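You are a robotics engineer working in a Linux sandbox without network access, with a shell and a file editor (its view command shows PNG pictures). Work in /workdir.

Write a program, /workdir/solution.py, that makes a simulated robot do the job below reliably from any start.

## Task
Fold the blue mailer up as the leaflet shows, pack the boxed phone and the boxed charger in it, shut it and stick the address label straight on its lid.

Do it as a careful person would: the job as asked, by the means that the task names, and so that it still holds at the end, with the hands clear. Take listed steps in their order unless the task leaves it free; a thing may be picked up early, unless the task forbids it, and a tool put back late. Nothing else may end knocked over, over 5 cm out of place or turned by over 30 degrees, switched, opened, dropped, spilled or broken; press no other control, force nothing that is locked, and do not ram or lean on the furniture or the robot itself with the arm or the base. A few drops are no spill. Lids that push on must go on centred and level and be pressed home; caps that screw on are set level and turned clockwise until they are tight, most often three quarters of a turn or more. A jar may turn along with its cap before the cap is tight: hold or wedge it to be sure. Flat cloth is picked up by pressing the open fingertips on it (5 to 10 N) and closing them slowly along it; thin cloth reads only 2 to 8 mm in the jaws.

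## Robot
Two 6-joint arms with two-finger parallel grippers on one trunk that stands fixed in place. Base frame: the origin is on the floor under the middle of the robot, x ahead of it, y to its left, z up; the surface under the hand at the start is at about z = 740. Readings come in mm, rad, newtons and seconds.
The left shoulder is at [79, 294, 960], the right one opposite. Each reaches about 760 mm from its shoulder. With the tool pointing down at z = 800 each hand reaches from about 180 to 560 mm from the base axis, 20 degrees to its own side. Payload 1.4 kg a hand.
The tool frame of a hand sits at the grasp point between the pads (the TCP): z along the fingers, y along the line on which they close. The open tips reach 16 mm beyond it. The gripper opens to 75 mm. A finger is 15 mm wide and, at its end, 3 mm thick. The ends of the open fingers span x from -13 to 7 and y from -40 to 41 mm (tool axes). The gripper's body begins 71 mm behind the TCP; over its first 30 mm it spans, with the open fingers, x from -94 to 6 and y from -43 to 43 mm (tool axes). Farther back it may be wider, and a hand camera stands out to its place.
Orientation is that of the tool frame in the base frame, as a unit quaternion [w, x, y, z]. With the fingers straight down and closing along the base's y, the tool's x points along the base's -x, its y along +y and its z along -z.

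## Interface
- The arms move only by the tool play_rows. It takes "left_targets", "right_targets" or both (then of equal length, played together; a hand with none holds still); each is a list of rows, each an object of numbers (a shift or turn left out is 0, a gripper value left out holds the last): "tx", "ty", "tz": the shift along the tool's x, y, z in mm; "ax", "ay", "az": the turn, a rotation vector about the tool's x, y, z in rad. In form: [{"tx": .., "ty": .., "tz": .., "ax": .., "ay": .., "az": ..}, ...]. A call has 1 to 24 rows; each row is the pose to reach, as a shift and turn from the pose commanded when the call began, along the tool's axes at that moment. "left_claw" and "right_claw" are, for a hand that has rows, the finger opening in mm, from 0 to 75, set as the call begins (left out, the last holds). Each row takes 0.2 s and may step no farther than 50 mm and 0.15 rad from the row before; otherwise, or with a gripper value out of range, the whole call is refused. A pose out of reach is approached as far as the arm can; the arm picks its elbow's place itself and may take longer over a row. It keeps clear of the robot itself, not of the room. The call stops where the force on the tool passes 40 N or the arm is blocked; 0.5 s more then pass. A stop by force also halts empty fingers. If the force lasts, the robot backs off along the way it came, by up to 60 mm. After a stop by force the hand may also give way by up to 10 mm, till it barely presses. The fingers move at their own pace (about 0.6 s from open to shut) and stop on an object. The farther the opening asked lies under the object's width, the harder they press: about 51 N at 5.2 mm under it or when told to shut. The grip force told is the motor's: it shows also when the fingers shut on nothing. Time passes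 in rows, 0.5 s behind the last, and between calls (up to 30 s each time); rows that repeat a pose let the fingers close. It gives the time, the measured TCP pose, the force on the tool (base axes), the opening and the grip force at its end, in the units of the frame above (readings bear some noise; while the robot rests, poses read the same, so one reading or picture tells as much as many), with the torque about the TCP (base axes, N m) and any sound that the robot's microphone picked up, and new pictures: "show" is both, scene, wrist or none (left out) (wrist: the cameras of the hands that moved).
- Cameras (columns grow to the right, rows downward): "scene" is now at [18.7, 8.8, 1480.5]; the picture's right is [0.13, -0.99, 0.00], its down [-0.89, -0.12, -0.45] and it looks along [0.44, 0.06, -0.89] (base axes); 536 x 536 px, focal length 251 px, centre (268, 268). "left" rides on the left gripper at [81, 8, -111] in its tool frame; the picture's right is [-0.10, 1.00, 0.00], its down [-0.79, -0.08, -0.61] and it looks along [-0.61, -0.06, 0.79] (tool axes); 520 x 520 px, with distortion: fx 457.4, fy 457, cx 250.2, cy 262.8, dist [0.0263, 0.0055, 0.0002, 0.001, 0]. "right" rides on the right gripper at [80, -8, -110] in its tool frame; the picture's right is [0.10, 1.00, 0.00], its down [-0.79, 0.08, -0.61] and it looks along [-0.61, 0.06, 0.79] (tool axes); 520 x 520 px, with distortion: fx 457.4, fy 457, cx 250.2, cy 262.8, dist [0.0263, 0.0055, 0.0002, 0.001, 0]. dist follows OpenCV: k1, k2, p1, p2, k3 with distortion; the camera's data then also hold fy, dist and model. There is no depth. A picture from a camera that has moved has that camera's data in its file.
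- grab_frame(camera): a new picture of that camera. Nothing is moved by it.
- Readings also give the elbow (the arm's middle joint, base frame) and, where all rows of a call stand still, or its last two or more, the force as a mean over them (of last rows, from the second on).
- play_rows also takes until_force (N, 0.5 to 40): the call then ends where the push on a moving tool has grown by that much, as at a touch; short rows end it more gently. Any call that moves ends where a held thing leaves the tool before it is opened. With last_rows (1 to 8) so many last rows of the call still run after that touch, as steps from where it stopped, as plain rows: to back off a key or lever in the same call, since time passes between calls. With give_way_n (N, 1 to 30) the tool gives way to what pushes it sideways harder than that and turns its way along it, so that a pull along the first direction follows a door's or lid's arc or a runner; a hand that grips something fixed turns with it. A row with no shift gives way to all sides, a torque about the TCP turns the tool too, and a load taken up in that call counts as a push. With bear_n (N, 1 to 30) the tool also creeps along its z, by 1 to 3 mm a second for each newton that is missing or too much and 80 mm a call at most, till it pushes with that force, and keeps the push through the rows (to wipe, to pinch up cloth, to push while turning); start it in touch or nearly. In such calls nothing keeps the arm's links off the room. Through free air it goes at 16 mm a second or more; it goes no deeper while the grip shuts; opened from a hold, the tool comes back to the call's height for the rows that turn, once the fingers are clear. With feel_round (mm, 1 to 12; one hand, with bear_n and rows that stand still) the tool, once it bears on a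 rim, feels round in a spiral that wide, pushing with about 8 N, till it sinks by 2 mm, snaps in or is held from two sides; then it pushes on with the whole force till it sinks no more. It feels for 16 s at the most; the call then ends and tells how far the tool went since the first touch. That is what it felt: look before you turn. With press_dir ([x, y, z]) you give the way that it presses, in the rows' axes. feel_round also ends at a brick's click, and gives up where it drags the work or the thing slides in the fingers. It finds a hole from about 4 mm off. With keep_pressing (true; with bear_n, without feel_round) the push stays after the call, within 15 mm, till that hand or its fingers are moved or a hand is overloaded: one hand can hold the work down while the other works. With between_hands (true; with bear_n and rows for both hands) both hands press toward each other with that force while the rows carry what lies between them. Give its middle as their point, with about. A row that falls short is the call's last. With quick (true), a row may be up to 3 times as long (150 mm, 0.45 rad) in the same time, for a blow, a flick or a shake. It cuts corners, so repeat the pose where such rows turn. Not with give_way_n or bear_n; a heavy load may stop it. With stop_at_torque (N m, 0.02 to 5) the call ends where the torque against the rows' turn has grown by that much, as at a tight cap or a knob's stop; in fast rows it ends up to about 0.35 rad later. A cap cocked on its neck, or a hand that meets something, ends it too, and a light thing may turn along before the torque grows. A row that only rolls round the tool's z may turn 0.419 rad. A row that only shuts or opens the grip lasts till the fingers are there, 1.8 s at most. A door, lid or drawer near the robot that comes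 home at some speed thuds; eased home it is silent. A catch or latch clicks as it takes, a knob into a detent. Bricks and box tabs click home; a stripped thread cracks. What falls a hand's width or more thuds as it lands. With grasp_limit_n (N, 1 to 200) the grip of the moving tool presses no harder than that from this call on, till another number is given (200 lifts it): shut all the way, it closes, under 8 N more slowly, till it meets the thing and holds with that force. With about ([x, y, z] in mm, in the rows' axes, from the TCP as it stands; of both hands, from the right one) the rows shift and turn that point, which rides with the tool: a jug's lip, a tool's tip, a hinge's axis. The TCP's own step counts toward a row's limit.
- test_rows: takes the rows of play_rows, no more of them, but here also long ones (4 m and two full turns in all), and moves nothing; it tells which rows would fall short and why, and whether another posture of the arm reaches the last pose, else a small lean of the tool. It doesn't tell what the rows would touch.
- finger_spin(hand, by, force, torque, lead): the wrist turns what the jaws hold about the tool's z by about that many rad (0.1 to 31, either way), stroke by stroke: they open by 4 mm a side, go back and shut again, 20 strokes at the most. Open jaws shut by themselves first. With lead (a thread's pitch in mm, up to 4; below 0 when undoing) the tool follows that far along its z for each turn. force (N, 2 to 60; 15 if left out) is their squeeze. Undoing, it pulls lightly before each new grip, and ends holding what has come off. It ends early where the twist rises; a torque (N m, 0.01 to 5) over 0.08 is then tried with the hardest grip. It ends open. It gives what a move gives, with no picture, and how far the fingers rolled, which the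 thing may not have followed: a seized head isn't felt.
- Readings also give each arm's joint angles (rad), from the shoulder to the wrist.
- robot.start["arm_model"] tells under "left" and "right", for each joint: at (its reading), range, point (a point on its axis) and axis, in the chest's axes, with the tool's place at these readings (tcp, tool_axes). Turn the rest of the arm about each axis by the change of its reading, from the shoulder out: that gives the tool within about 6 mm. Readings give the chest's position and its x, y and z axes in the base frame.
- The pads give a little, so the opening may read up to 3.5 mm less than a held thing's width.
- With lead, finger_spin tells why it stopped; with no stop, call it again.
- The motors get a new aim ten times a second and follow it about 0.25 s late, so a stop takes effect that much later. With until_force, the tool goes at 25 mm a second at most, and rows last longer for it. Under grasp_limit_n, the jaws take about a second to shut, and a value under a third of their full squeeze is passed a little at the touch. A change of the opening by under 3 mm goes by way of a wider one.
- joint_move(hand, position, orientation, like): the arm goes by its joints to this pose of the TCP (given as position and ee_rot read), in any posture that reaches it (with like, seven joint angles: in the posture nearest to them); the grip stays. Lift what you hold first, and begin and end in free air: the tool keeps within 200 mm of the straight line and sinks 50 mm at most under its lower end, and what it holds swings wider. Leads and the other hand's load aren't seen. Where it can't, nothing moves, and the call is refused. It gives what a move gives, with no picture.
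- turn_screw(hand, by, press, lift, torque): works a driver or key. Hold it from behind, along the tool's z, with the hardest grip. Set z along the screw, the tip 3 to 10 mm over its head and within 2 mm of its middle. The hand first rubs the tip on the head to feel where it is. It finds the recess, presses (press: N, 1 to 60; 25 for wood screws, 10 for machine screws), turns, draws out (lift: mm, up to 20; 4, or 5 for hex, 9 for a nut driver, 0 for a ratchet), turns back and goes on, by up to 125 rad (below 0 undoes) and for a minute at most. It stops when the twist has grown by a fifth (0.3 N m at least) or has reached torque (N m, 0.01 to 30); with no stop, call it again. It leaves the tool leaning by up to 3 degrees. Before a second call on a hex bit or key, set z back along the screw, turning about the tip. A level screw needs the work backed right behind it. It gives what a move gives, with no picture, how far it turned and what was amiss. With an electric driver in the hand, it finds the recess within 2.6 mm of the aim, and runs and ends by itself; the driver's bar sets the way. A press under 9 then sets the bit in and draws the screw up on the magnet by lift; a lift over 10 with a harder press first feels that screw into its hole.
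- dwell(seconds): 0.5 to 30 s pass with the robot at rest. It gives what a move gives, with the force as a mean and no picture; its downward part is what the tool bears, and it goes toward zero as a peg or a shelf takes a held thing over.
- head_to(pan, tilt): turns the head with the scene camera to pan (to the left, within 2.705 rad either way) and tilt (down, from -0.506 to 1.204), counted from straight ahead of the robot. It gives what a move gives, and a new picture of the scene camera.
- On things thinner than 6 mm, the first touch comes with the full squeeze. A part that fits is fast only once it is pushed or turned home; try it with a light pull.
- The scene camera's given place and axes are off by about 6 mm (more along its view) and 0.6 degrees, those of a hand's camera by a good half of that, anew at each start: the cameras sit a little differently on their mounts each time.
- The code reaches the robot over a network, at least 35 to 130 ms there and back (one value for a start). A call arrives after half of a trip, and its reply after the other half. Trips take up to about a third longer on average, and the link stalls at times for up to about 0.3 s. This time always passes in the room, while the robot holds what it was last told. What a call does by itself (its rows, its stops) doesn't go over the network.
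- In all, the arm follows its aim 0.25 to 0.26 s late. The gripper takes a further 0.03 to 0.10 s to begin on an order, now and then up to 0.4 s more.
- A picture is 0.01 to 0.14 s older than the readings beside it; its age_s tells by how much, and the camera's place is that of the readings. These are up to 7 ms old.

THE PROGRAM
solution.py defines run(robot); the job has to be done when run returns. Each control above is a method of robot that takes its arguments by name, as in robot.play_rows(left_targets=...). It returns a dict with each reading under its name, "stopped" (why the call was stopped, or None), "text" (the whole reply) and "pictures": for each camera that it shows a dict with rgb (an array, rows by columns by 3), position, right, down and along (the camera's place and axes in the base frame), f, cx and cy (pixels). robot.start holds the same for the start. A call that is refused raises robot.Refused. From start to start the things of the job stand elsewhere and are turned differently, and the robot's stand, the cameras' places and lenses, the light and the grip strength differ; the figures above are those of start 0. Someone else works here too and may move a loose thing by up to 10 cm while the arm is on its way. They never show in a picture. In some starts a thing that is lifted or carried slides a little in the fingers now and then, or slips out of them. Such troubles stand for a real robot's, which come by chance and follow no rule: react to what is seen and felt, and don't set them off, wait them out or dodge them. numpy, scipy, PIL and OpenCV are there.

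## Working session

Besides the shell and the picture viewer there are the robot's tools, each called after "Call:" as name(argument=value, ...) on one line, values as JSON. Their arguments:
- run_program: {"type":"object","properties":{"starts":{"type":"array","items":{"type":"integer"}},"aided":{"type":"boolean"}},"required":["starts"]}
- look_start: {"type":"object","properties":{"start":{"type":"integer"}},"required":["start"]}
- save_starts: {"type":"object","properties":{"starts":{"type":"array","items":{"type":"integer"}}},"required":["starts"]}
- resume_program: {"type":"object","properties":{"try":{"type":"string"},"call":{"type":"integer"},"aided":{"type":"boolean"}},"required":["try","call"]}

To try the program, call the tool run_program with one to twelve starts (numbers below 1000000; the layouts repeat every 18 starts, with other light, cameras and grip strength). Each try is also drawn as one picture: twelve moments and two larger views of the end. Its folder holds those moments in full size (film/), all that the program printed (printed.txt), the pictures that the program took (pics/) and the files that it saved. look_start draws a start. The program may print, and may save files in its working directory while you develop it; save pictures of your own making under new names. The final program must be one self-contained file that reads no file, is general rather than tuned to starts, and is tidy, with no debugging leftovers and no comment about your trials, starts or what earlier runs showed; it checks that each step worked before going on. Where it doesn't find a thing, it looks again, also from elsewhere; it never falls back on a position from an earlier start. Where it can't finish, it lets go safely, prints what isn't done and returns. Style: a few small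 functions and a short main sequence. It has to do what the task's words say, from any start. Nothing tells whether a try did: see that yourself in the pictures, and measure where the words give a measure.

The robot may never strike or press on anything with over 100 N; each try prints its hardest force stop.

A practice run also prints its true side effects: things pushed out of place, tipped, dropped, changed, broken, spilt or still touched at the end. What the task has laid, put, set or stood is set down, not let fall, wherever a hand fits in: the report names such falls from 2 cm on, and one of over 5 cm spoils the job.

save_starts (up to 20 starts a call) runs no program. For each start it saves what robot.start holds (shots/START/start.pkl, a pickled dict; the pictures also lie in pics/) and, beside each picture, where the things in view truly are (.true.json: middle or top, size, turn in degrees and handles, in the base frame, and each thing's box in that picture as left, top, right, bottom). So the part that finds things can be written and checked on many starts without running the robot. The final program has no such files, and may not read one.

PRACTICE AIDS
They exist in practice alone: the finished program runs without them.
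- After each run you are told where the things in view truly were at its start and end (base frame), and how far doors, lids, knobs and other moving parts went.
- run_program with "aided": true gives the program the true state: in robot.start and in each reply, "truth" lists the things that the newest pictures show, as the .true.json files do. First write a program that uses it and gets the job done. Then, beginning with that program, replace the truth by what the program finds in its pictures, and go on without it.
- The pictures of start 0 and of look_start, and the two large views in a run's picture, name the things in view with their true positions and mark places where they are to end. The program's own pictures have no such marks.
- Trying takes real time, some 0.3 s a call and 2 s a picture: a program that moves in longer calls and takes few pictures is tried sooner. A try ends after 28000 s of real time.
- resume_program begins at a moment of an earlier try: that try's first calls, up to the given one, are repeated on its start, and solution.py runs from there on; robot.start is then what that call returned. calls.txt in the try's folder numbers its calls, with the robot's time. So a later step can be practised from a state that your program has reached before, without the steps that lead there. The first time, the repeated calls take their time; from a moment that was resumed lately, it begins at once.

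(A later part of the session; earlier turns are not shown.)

```bash
cd /workdir && ls -la . src dev && wc -l src/*.py dev/*.py
```

```text
.:
total 52
drwxr-xr-x  9 agent agent  4096 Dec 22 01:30 .
drwxr-xr-x 22 root  root   4096 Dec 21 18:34 ..
drwxr-xr-x  3 agent agent  4096 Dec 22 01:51 dev
drwxr-xr-x  2 agent agent  4096 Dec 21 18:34 pics
drwxr-xr-x 85 agent agent  4096 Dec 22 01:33 runs
drwxr-xr-x 20 agent agent  4096 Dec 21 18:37 shots
-rw-r--r--  1 agent agent   355 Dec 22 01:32 solution.py
drwxr-xr-x  3 agent agent  4096 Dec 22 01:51 src
drwxr-xr-x  3 agent agent  4096 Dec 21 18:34 start0
drwxr-xr-x  2 agent agent  4096 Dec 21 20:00 v

dev:
total 1260
drwxr-xr-x 3 agent agent    4096 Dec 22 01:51 .
drwxr-xr-x 9 agent agent    4096 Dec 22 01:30 ..
drwxr-xr-x 2 agent agent    4096 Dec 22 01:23 __pycache__
-rw-r--r-- 1 agent agent    2049 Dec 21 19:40 box.py
-rw-r--r-- 1 agent agent     469 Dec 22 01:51 build.py
-rw-r--r-- 1 agent agent    1775 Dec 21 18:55 cal.pkl
-rw-r--r-- 1 agent agent    1492 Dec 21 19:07 clr.py
-rw-r--r-- 1 agent agent     951 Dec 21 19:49 clr2.py
-rw-r--r-- 1 agent agent    6880 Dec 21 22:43 ctl.py
-rw-r--r-- 1 agent agent    2524 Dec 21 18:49 errm.py
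-rw-r--r-- 1 agent agent   11929 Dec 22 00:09 exp.py
-rw-r--r-- 1 agent agent    1549 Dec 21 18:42 fitfk.py
-rw-r--r-- 1 agent agent 1049893 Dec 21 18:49 fits.pkl
-rw-r--r-- 1 agent agent    2804 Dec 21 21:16 geo.py
-rw-r--r-- 1 agent agent    3273 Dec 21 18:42 kin.py
-rwxr-xr-x 1 agent agent     134 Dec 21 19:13 last.sh
-rw-r--r-- 1 agent agent    1468 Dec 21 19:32 lay.py
-rw-r--r-- 1 agent agent    1597 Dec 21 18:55 mkcal.py
-rw-r--r-- 1 agent agent    2997 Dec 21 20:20 opt.py
-rw-r--r-- 1 agent agent    2196 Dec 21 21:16 plan.py
-rw-r--r-- 1 agent agent    1444 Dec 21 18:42 raw.py
-rw-r--r-- 1 agent agent    1530 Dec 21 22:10 servo.py
-rw-r--r-- 1 agent agent   72344 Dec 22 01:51 sol.py
-rw-r--r-- 1 agent agent    1589 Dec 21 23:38 srch.py
-rw-r--r-- 1 agent agent   30807 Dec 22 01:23 st.py
-rw-r--r-- 1 agent agent    1551 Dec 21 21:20 sweep_back.py
-rw-r--r-- 1 agent agent     494 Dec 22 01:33 t.py
-rw-r--r-- 1 agent agent     978 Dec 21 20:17 t2.py
-rw-r--r-- 1 agent agent    4999 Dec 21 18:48 tmpl.py
-rw-r--r-- 1 agent agent    1269 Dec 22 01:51 tv.py
-rw-r--r-- 1 agent agent     816 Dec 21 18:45 vis0.py

src:
total 96
drwxr-xr-x 3 agent agent  4096 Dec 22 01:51 .
drwxr-xr-x 9 agent agent  4096 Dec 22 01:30 ..
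drwxr-xr-x 2 agent agent  4096 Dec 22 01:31 __pycache__
-rw-r--r-- 1 agent agent 11852 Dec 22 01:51 p1_arm.py
-rw-r--r-- 1 agent agent 10853 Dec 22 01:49 p2_world.py
-rw-r--r-- 1 agent agent 18902 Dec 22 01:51 p3_see.py
-rw-r--r-- 1 agent agent 17397 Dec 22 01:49 p4_fold.py
-rw-r--r-- 1 agent agent  8281 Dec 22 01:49 p5_pack.py
-rw-r--r-- 1 agent agent  5059 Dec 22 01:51 p6_main.py
   276 src/p1_arm.py
   221 src/p2_world.py
   340 src/p3_see.py
   358 src/p4_fold.py
   175 src/p5_pack.py
   118 src/p6_main.py
    29 dev/box.py
     8 dev/build.py
    26 dev/clr.py
    19 dev/clr2.py
   144 dev/ctl.py
    33 dev/errm.py
   205 dev/exp.py
    35 dev/fitfk.py
    48 dev/geo.py
   107 dev/kin.py
    23 dev/lay.py
    24 dev/mkcal.py
    47 dev/opt.py
    35 dev/plan.py
    26 dev/raw.py
    33 dev/servo.py
  1488 dev/sol.py
    19 dev/srch.py
   405 dev/st.py
    22 dev/sweep_back.py
     9 dev/t.py
    11 dev/t2.py
    75 dev/tmpl.py
    19 dev/tv.py
    15 dev/vis0.py
  4393 total
```

```bash
cd /workdir && cat src/p1_arm.py src/p2_world.py
```

```text
"""Fold a mailer, pack two boxed goods in it, shut it and label it, with two soft-jointed arms.

Lengths are in mm, forces in N, joint angles in rad and all other angles in degrees.
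"""
import cv2
import numpy as np
from scipy.sparse.csgraph import shortest_path
from scipy.spatial.distance import cdist
from scipy.spatial.transform import Rotation

TABLE = 740.
SIDE = {'left': 1, 'right': -1}
HAND = {1: 'left', -1: 'right'}
OTHER = {'left': 'right', 'right': 'left'}
X, Y, Z = np.eye(3)
NIL = np.zeros(3)


class Trouble(Exception):
    """A step did not go as it should."""


# ---------------------------------------------------------------- frames

def spin(vector):
    return cv2.Rodrigues(np.array(vector, float))[0]


def turn(axis, degrees):
    return spin(axis * np.radians(degrees))


def frame(R=np.eye(3), p=NIL):
    T = np.eye(4)
    T[:3, :3], T[:3, 3] = R, p
    return T


def inv(T):
    return frame(T[:3, :3].T, -T[:3, :3].T @ T[:3, 3])


def apply(T, points):
    return np.asarray(points, float) @ T[:3, :3].T + T[:3, 3]


def shift(T, x=0, y=0, z=0):
    return frame(p=[x, y, z]) @ T


def twist(v):
    return frame(spin(v[3:]), v[:3])


def untwist(T):
    return np.r_[T[:3, 3], Rotation.from_matrix(T[:3, :3]).as_rotvec()]


def blend(A, B, t):
    return frame(A[:3, :3] @ spin(untwist(inv(A) @ B)[3:] * t), A[:3, 3] + t * (B[:3, 3] - A[:3, 3]))


def gap(A, B):
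    """The distance and the angle (rad) between two frames."""
    return np.linalg.norm(untwist(inv(A) @ B).reshape(2, 3), axis=1)


def on_table(x, y, yaw=0):
    return frame(turn(Z, yaw), [x, y, TABLE])


def heading(T):
    return np.degrees(np.arctan2(T[1, 0], T[0, 0]))


def tilt(yaw, to_x=0, to_y=0):
    """Fingers down with the camera looking toward yaw, then the wrist leant toward +x and toward +y."""
    return turn(X, -to_y) @ turn(Y, to_x) @ turn(Z, yaw) @ np.diag([-1., 1, -1])


def at(point, R, jaw=0):
    """The tool frame that puts the fingertips on a point, or the one tip that stands at jaw along the tool's y."""
    return frame(R, point - R @ [0, jaw, 16])


def lookup(key, rows):
    """The other columns of a table, where its first column reads key."""
    columns = np.array(rows, float).T
    return [np.interp(key, columns[0], column) for column in columns[1:]]


# ---------------------------------------------------------------- the arms

Q_MIN = np.array([-2.583, -1.535, .4, -1.535, .035, -2.059])
Q_MAX = np.array([3.019, 2.059, 3.054, 1.535, 3.106, 2.059])
Q_MID = np.array([.4, .6, 1.5, 1., 1.57, 0])
FLANGE = np.array([[0., 0, 1], [0, 1, 0], [-1, 0, 0]])
STIFF = np.array([80, 80, 80, 10, 10, 10]) * 1e3        # N mm / rad
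DRAG = np.array([6, 16, 11, 7, 3, 8]) * 1e-3            # how far friction makes each joint lag
# The error model: joint zeros, flex under weight, gains, backlash, the arm's mount and the camera's mount.
ERROR_SPREAD = np.r_[.015, .02, .02, .03, .03, .05, 0, .002, .004, .015, .01, .01, np.full(6, .01), np.full(6, .002),
                     1, 1, 2, .01, .015, .005, 4, 4, 4, .005, .005, .005]
ERROR_MEAN = np.r_[np.zeros(6), 0, .0015, .0015, .009, .007, .0015, 0, 0, 0, 0, -.005, 0, np.full(6, -.002), 0, 0, 0, 0, -.015, np.zeros(7)]
# Balls (x, y, z, radius) that fill one finger and the rest of the hand, in the tool frame.
FINGER = np.array([[0, 1, 12, 5], [-2, 2, 2, 7], [-1, 4, -12, 8], [-18, 4, -12, 9], [-3, 6, -30, 10], [-20, 6, -30, 10],
                   [-36, 6, -31, 10], [-8, 11, -53, 15], [-32, 11, -53, 15], [-56, 11, -55, 15]], float)
PALM = np.array([[x, y, -83, 22] for x in (-12, -44, -76) for y in (-28, 0, 28)]
                + [[-45, -47, -80, 16], [-45, 47, -80, 16], [-44, 0, -125, 33], [-44, 0, -168, 36], [88, 8, -121, 24],
                   [0, 0, -124, 9], [18, 2, -124, 9], [36, 4, -124, 9], [54, 6, -124, 9]], float)


def chain(hand, q):
    """Joint points, joint axes and the tool frame at joint angles q."""
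    s = SIDE[hand]
    R0 = spin(-s * q[0] * Z)
    R3 = R0 @ spin((q[1] + q[2] + q[3] - np.pi / 2) * Y)
    R4 = R3 @ spin(s * (q[4] - np.pi / 2) * Z)
    R5 = R4 @ spin(-s * q[5] * X)
    points = np.cumsum([[60, 300 * s, 960], R0 @ [20, 0, 0], R0 @ spin(q[1] * Y) @ [0, 0, 264],
                        R0 @ spin((q[1] + q[2] - np.pi / 2) * Y) @ [245, 0, 60], R3 @ [74, 0, 0], NIL], axis=0)
    axes = np.array([-s * Z, R0[:, 1], R0[:, 1], R0[:, 1], s * R3[:, 2], -s * R4[:, 0]])
    return points, axes, frame(R5 @ FLANGE, points[5] + R5 @ [166.3, 0, -44])


def fk(hand, q):
    return chain(hand, q)[2]


def ik(hand, T):
    """Joint angles for a tool frame; where the arm is too short, those of the stretched arm."""
    s = SIDE[hand]
    wrist = apply(T, [-44, 0, -166.3]) - [60, 300 * s, 960]
    bearing = np.arctan2(wrist[1], wrist[0])
    M = spin(-bearing * Z) @ T[:3, :3] @ FLANGE.T
    yaw, pitch = np.arcsin(np.clip(M[1, 0], -1, 1)), np.arctan2(-M[0, 0], -M[2, 0]) + np.pi / 2
    N = spin(-yaw * Z) @ spin(-pitch * Y) @ M
    out, up = np.hypot(*wrist[:2]) - 20 - 74 * np.cos(pitch), wrist[2] + 74 * np.sin(pitch)
    fore = np.hypot(245, 60)
    bend = np.arccos(np.clip((out ** 2 + up ** 2 - 264 ** 2 - fore ** 2) / (2 * 264 * fore), -1, 1))
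    shoulder = np.arctan2(out, up) - np.arctan2(fore * np.sin(bend), 264 + fore * np.cos(bend))
    elbow = bend + np.arctan2(60, 245)
    return np.array([-s * bearing, shoulder, elbow, pitch + np.pi / 2 - shoulder - elbow, np.pi / 2 + s * yaw,
                     -s * np.arctan2(N[2, 1], N[1, 1])])


def margin(hand, T):
    """How far the nearest joint is from its limit at this tool frame; below 0 when out of reach."""
    q = ik(hand, T)
    return min((q - Q_MIN).min(), (Q_MAX - q).min())


def true_tool(hand, q, way, error):
    """Where the tool truly is at motor angles q, which last ran in the directions way."""
    points, axes, T = chain(hand, q)
    weight = np.zeros(6)
    spots = [*(points[1:4] + points[2:5]) / 2, apply(T, [-35, 0, -115])]
    for spot, mass, n in zip(spots, (1.4, 1., .5, .9), (2, 3, 4, 6)):
        lever = spot - points[:n]
        weight[:n] += mass * 9.81e-3 * (axes[:n, 1] * lever[:, 0] - axes[:n, 0] * lever[:, 1])
    bent = q + error[:6] + error[6:12] * weight + error[12:18] * (q - Q_MID) + error[18:24] * way
    return frame(p=points[0]) @ twist(error[24:30]) @ frame(p=-points[0]) @ fk(hand, bent)


def read_tool(reply, hand):
    return frame(Rotation.from_quat(np.roll(reply[hand + '_ee_rot'], -1)).as_matrix(), reply[hand + '_position'])


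class Arm:
    """One arm: where it truly is (pose), where it shall be (goal), and the pose commanded for that (aim)."""

    def __init__(self, hand, reply):
        self.hand, self.error, self.way, self.load = hand, ERROR_MEAN, np.zeros(6), np.zeros((0, 4))
        self.read(reply)
        self.rest(read_tool(reply, hand))

    def read(self, reply):
        self.q = ik(self.hand, read_tool(reply, self.hand))
        self.width, self.grip = reply[self.hand + '_width'], reply[self.hand + '_finger_force']

    def rest(self, aim):
        self.aim, self.goal_q, self.wrench, self.sure = aim, ik(self.hand, aim), np.zeros(6), True
        self.goal = true_tool(self.hand, self.goal_q, self.way, self.error)

    @property
    def pose(self):
        return true_tool(self.hand, self.q, self.way, self.error)

    def motors(self, T):
        q = wanted = ik(self.hand, T)
        for _ in range(3):
            q = q + wanted - ik(self.hand, true_tool(self.hand, q, self.way, self.error))
        return q

    def command(self, T, wrench):
        """The aim under which the soft joints hold the tool at T while its fingertips exert the wrench."""
        q = self.motors(T)
        self.way = np.clip(self.way + (q - self.goal_q) / 1.5e-3, -1, 1)
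        self.goal, self.goal_q, self.wrench = T, q, wrench
        points, axes, tool = chain(self.hand, q)
        give = (np.cross(axes, apply(tool, 16 * Z) - points) @ wrench[:3] + axes @ wrench[3:]) / STIFF
        give /= max(1, *gap(tool, fk(self.hand, q + give)) / [92, .3])
        return fk(self.hand, np.clip(q + DRAG * self.way + give, Q_MIN + .02, Q_MAX - .02))

    def mend(self):
        """The aim that takes out what the joints still miss of their goal."""
        miss = self.goal_q - self.q
        back = (miss * self.way < 0) & (np.abs(miss) > 2e-3)
        step = miss * ((miss * self.way > 0) | back) - 1.6 * DRAG * self.way * back
        self.way = np.where(back, -self.way, self.way)
        return fk(self.hand, np.clip(ik(self.hand, self.aim) + np.clip(step, -.04, .04), Q_MIN + .02, Q_MAX - .02))

    def balls(self, q, width):
        """Balls that fill the arm when its joints truly stand at q: fingers first, the upper arm last."""
        points, axes, T = chain(self.hand, q)
        jaw = FINGER + [0, width / 2, 0, 0]
        tool = np.vstack([jaw, jaw * [1, -1, 1, 1], self.load, PALM * [1, SIDE[self.hand], 1, 1]])
        links = np.vstack([points[4] + SIDE[self.hand] * 45 * axes[4], np.linspace(points[3], points[2], 7),
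                           np.linspace(points[2], points[1], 6)[1:-1]])
        return np.vstack([np.c_[apply(T, tool[:, :3]), tool[:, 3]], np.c_[links, np.full(len(links), 40)]])

    @property
    def shape(self):
        return self.balls(ik(self.hand, self.pose), self.width)


class Rig:
    """Both arms on the robot."""

    def __init__(self, robot):
        self.robot, self.heard = robot, ''
        self.arms = {hand: Arm(hand, robot.start) for hand in SIDE}

    def play(self, hand, aims, **options):
        arm = self.arms[hand]
        rows = [dict(zip(('tx', 'ty', 'tz', 'ax', 'ay', 'az'), untwist(inv(arm.aim) @ T).tolist())) for T in aims]
        reply = self.robot.play_rows(**{hand + '_targets': rows}, **options)
        arm.aim = aims[-1]
        self.heard += reply['text']
        for each in self.arms.values():
            each.read(reply)
            if 'now the measured' in reply['text']:
                each.rest(read_tool(reply, each.hand))
        if 'out of reach' in reply['text'] and not reply['stopped']:
            arm.rest(read_tool(reply, hand))
            arm.sure = False
            raise Trouble(f'the {hand} arm could not reach')
        if reply['stopped']:
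            raise Trouble(reply['stopped'])

    def move(self, hand, path, step=10, jaws=None, hold=0, settle=0, grip=200):
        """Take a hand through a list of (true tool frame, wrench), by at most step mm a row."""
        arm = self.arms[hand]
        if min(margin(hand, T) for T, _ in path) < -.15:
            raise Trouble(f'a pose lies beyond the {hand} arm')
        aims = [arm.aim]
        for (A, f), (B, g) in zip([(arm.goal, arm.wrench)] + path, path):
            rows = int(np.ceil(max(1, *gap(A, B) / [step, min(.13, step / 100)], np.linalg.norm((g - f)[:3]) / 7) - 1e-6))
            for t in np.arange(1, rows + 1) / rows:
                last, aim = aims[-1], arm.command(blend(A, B, t), f + (g - f) * t)
                parts = int(np.ceil(max(1, *gap(last, aim) / [49, .148])))
                aims += [blend(last, aim, (k + 1) / parts) for k in range(parts)]
        aims += aims[-1:] * hold
        options = {} if jaws is None else {hand + '_claw': float(jaws), 'grasp_limit_n': float(grip)}
        for k in range(1, len(aims), 24):
            self.play(hand, aims[k:k + 24], **options)
        for _ in range(settle):
            self.play(hand, [arm.mend()])

    def swing(self, hand, T):
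        """Go to T by the robot's own joint move, after which the commanded pose is known exactly."""
        arm = self.arms[hand]
        quaternion = np.roll(Rotation.from_matrix(T[:3, :3]).as_quat(), 1)
        before = arm.q
        arm.read(self.robot.joint_move(hand=hand, position=T[:3, 3].tolist(), orientation=quaternion.tolist()))
        arm.way = np.clip(arm.way + (arm.q - before) / 1.5e-3, -1, 1)
        arm.rest(T)


# ---------------------------------------------------------------- the things

def blank():
    """Each panel's parent, a point of its crease, the way it runs from there, and its outline on the flat blank.

    The mailer's frame lies under the middle of its base, with x toward the lid; the card is 3 mm thick.
    """
    whole = {'base': (None, 0, 1, [(-51.6, 93.2), (51.6, 93.2)]),
             'front': ('base', -51.6, -1, [(-104.2, 3.5), (-107, 8.3), (-114.6, 10.7), (-114.6, 90), (-51.6, 90)]),
             'back': ('base', 51.6, 1, [(51.6, 90), (114.2, 90)]),
             'lid': ('back', 114.2, 1, [(114.2, 82.5), (215, 82.5)]),
             'tuck': ('lid', 215, 1, [(215, 77.3), (251, 77.3), (261, 74.3), (268, 67.3), (271, 57)])}
    panels = {name: (parent, x * X, way * X, np.array(half + [(a, -b) for a, b in half[::-1]]))
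              for name, (parent, x, way, half) in whole.items()}
    for s in (1, -1):
        for name, parent, outline in (
                ('front ear', 'front', [(-112.8, 90), (-111.5, 112), (-98, 137), (-58, 137), (-54.5, 132), (-55, 90)]),
                ('back ear', 'back', [(55, 90), (54.5, 132), (58, 137), (98, 137), (111.5, 112), (112.8, 90)]),
                ('wing', 'lid', [(116, 82.5), (120.3, 97), (127.3, 110.5), (139.5, 124), (158, 136), (188.3, 136), (207.2, 82.5)]),
                ('outer', 'base', [(-53, 93.2), (-53, 156.3), (53, 156.3), (53, 93.2)]),
                ('top', ('outer', s), [(-48.4, 156.3), (-48.2, 163), (48.2, 163), (48.4, 156.3)]),
                ('inner', ('top', s), [(-48.2, 163), (-46, 223.3), (46, 223.3), (48.2, 163)])):
            panels[name, s] = (parent, outline[0][1] * s * Y, s * Y, (np.array(outline) * [1, s])[::s])
    return panels


PANELS = blank()
BOUNDS = np.array([[[*outline.min(0), 0], [*outline.max(0), 3]] for *_, outline in PANELS.values()])
GOODS = {'phone': (128, 56, 19), 'charger': (78, 46, 20)}
LABEL, FEEDER_TOP, LID_TOP = (80, 60, 0), 75, 63.5


def folded(angles):
    """The frame that takes each panel from the flat blank to where it is at these angles."""
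    frames = {}
    for name, (parent, point, way, _) in PANELS.items():
        R, pivot = turn(way[1] * X - way[0] * Y, angles.get(name, 0)), point + 1.5 * Z
        frames[name] = frames.get(parent, np.eye(4)) @ frame(R, pivot - R @ pivot)
    return frames


def block(T, low, high, room):
    """A box, from corner low to corner high of frame T, that the arms should pass at a distance of room."""
    return inv(T @ frame(p=np.add(low, high) / 2)), np.subtract(high, low) / 2, room


def stack(blocks):
    return [np.array(column) for column in zip(*blocks)]


def clearance(blocks, balls):
    """For each of the stacked blocks, how much more room the balls leave it than is wanted."""
    frames, halves, wanted = blocks
    beyond = np.abs(frames[:, :3, :3] @ balls[:, :3].T + frames[:, :3, 3:]) - halves[:, :, None]
    return (np.linalg.norm(np.maximum(beyond, 0), axis=1) + np.minimum(beyond.max(1), 0) - balls[:, 3]).min(1) - wanted


class Thing:
    """Something on the table; its pose, once it is found, lies under its middle, with x along its length."""

    def __init__(self, name, size=None):
        self.name, self.size, self.pose = name, size, None


class Cell(Rig):
    """The arms, and what is known of everything around them."""

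    def __init__(self, robot):
        super().__init__(robot)
        self.mailer, self.label = Thing('mailer'), Thing('label', LABEL)
        self.goods = [Thing(name, size) for name, size in GOODS.items()]
        self.angles = dict.fromkeys(list(PANELS)[1:], 0.)
        self.scene_error, self.held = np.zeros(6), None
        self.corner = self.leaflet = self.front = self.feeder = self.place = None

    def blocks(self, without=None):
        base = np.eye(4)
        blocks = [block(base, [-2000, -2000, 0], [2000, 2000, TABLE], 12), block(base, [-77, -405, 873], [150, 405, 893], 15),
                  block(base, [-50, -50, 873], [50, 50, 1500], 50),
                  *(block(on_table(*self.corner, yaw), [0, -2000, 0], [500, 2000, 2000], 20) for yaw in (45, -45)),
                  block(on_table(self.leaflet, self.corner[1]), [0, -250, 0], [200, 250, 250], 15)]
        blocks += [block(self.feeder, [-21, -62, -FEEDER_TOP], [105, 62, 0], 15)] * (without is not self.label)
        blocks += [block(good.pose, np.multiply(good.size, [-.5, -.5, 0]), np.multiply(good.size, [.5, .5, 1]), 12)
                   for good in self.goods if good is not without]
        return blocks + [block(self.mailer.pose @ T, *bounds, 12) for T, bounds in zip(folded(self.angles).values(), BOUNDS)]


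# ---------------------------------------------------------------- getting about

# Places to try on a way: so far back along the fingers, then so far ahead, to the hand's own side, and up.
DETOURS = ((0, 0, 0, 40), (0, 0, 0, 90), (0, 0, 0, 160), (45, 0, 0, 0), (110, 0, 0, 0), (0, 0, 90, 0), (0, -40, 0, 70),
           (30, 0, 130, 60), (30, -80, 40, 110), (30, -60, 200, 40), (60, -40, 120, 170))


class Space:
    """What one arm has to keep clear of."""

    def __init__(self, cell, hand, width, without=None):
        self.hand, self.arm, self.width = hand, cell.arms[hand], width
        self.blocks, self.other = stack(cell.blocks(without)), cell.arms[OTHER[hand]].shape

    def room(self, q):
        """The room that is left to each obstacle, beyond what is wanted, at joint angles q."""
        balls = self.arm.balls(q, self.width)
        apart = cdist(balls[:, :3], self.other[:, :3]) - balls[:, 3:] - self.other[:, 3]
        return np.r_[clearance(self.blocks, balls), apart.min() - 15, apart[2 * len(FINGER):, 2 * len(FINGER):].min() - 50]

    def ease(self, poses):
        """How well the arm reaches all these poses: above 0 if it does, 20 at best."""
        reach = 100 * min(margin(self.hand, T) for T in poses) - 4
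        return reach if reach < 0 else min(20, reach, *(self.room(ik(self.hand, T)).min() + 8 for T in poses))

    def route(self, start, goal):
        """Joint angles to pass from one tool frame to another: the shortest way that leaves the most room."""
        spots = [shift(T @ frame(p=-back * Z), x, y * SIDE[self.hand], z) for T in (start, goal) for back, x, y, z in DETOURS]
        nodes = np.array([ik(self.hand, T) for T in [start, goal] + [T for T in spots if margin(self.hand, T) > .03]])
        cost, tried = 350 * cdist(nodes, nodes) + 30, set()
        while True:
            came, way = shortest_path(cost, indices=0, return_predecessors=True)[1], [1]
            while way[0]:
                way.insert(0, came[way[0]])
            new = set(zip(way, way[1:])) - tried
            if not new:
                return nodes[way]
            for a, b in new:
                cost[a, b] += 6 * sum((np.minimum(self.room(q), 0) ** 2).sum() for q in between(nodes[a], nodes[b], .055))
            tried |= new


def between(a, b, step):
    return np.linspace(a, b, int(np.linalg.norm(b - a) / step) + 2)[1:]


def travel(cell, hand, T, jaws=None, force=NIL, without=None):
    """Take a hand to T through free air, slowly where it is tight; the jaws change where there is the most room."""
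    arm = cell.arms[hand]
    if margin(hand, T) < -.05:
        raise Trouble(f'a pose lies beyond the {hand} arm')
    if not arm.sure:
        cell.swing(hand, shift(arm.aim, z=15))
    space = Space(cell, hand, max(arm.width, jaws or 0), without)
    nodes = space.route(arm.goal, T)
    joints = [nodes[0]]
    for a, b in zip(nodes, nodes[1:]):
        tight = min(space.room(q).min() for q in between(a, b, .1)) < 10
        joints += [*between(a, b, .06 if tight else .11), b]
    path = [(fk(hand, q), np.r_[force, NIL]) for q in joints[:-1]]
    change = 0 if jaws is None or abs(jaws - arm.width) < 3 else int(np.argmax([min(space.room(q).min(), 15) for q in joints[:-1]]))
    if change:
        cell.move(hand, path[:change], step=48)
    cell.move(hand, path[change:], step=48, jaws=jaws, hold=max(0, 3 + change - len(path)))


def aim_camera(hand, target, R, distance):
    """The tool frame, turned by R, whose camera has the target in plain view at this distance."""
    return frame(R, target - R @ ([81, 8 * SIDE[hand], -111] + distance * np.array([-.45, 0, .89])))


class Hand:
    """A hand that is moved in the frame of a thing; with side -1 that frame is mirrored, left for right."""

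    def __init__(self, cell, name, side=1, thing=None):
        self.cell, self.name, self.arm, self.thing = cell, name, cell.arms[name], thing or cell.mailer
        self.flip = np.diag([1., side, 1, 1])

    def world(self, T):
        return self.thing.pose @ self.flip @ T @ self.flip

    def local(self, T):
        return self.flip @ inv(self.thing.pose) @ T @ self.flip

    @property
    def pose(self):
        return self.local(self.arm.pose)

    @property
    def goal(self):
        return self.local(self.arm.goal)

    def tip(self, jaw=0):
        return apply(self.pose, [0, jaw, 16])

    def go(self, *path, **options):
        """Move through poses, each alone or paired with the force (and torque) that the fingertips are to exert."""
        R = (self.thing.pose @ self.flip)[:3, :3]
        pairs = [item if isinstance(item, tuple) else (item, NIL) for item in path]
        self.cell.move(self.name, [(self.world(T), np.r_[R @ push[:3], self.flip[1, 1] * R @ np.r_[push, NIL][3:6]])
                                   for T, push in pairs], **options)

    def travel(self, T, jaws=None, **options):
        travel(self.cell, self.name, self.world(T), jaws, **options)

    def press(self, T, push, jaws, within=6):
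        """Set the fingertips down at T, again if they land too far off, and bear on them."""
        push = np.array(push, float)
        self.travel(shift(T, z=25), jaws)
        for _ in range(3):
            self.go(shift(T, z=6), step=10, settle=1)
            self.go(shift(T, z=-1), (shift(T, z=-1), .15 * push), (T, .4 * push), (T, push), step=3.5)
            miss = (self.tip() - apply(T, 16 * Z))[:2]
            if np.linalg.norm(miss) < within:
                break
            self.go(T, shift(T, z=12), step=6)
        else:
            self.go(shift(T, z=-1), (T, .4 * push), (T, push), step=3.5)

    def lift(self, height=15, **options):
        self.go(self.pose, shift(self.pose, z=height), **options)

    def follow(self, T, push, tries=3, **options):
        """Move to T against springy card, pushing harder for what the tips still miss; returns the push."""
        for _ in range(tries):
            self.go((T, push), step=8, **options)
            miss, options = apply(T, 16 * Z) - self.tip(), {}
            if np.linalg.norm(miss) < 2.2:
                break
            push = push + miss * [.22, .22, .4]
            push /= max(1, np.linalg.norm(push) / 12)
        return push
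```

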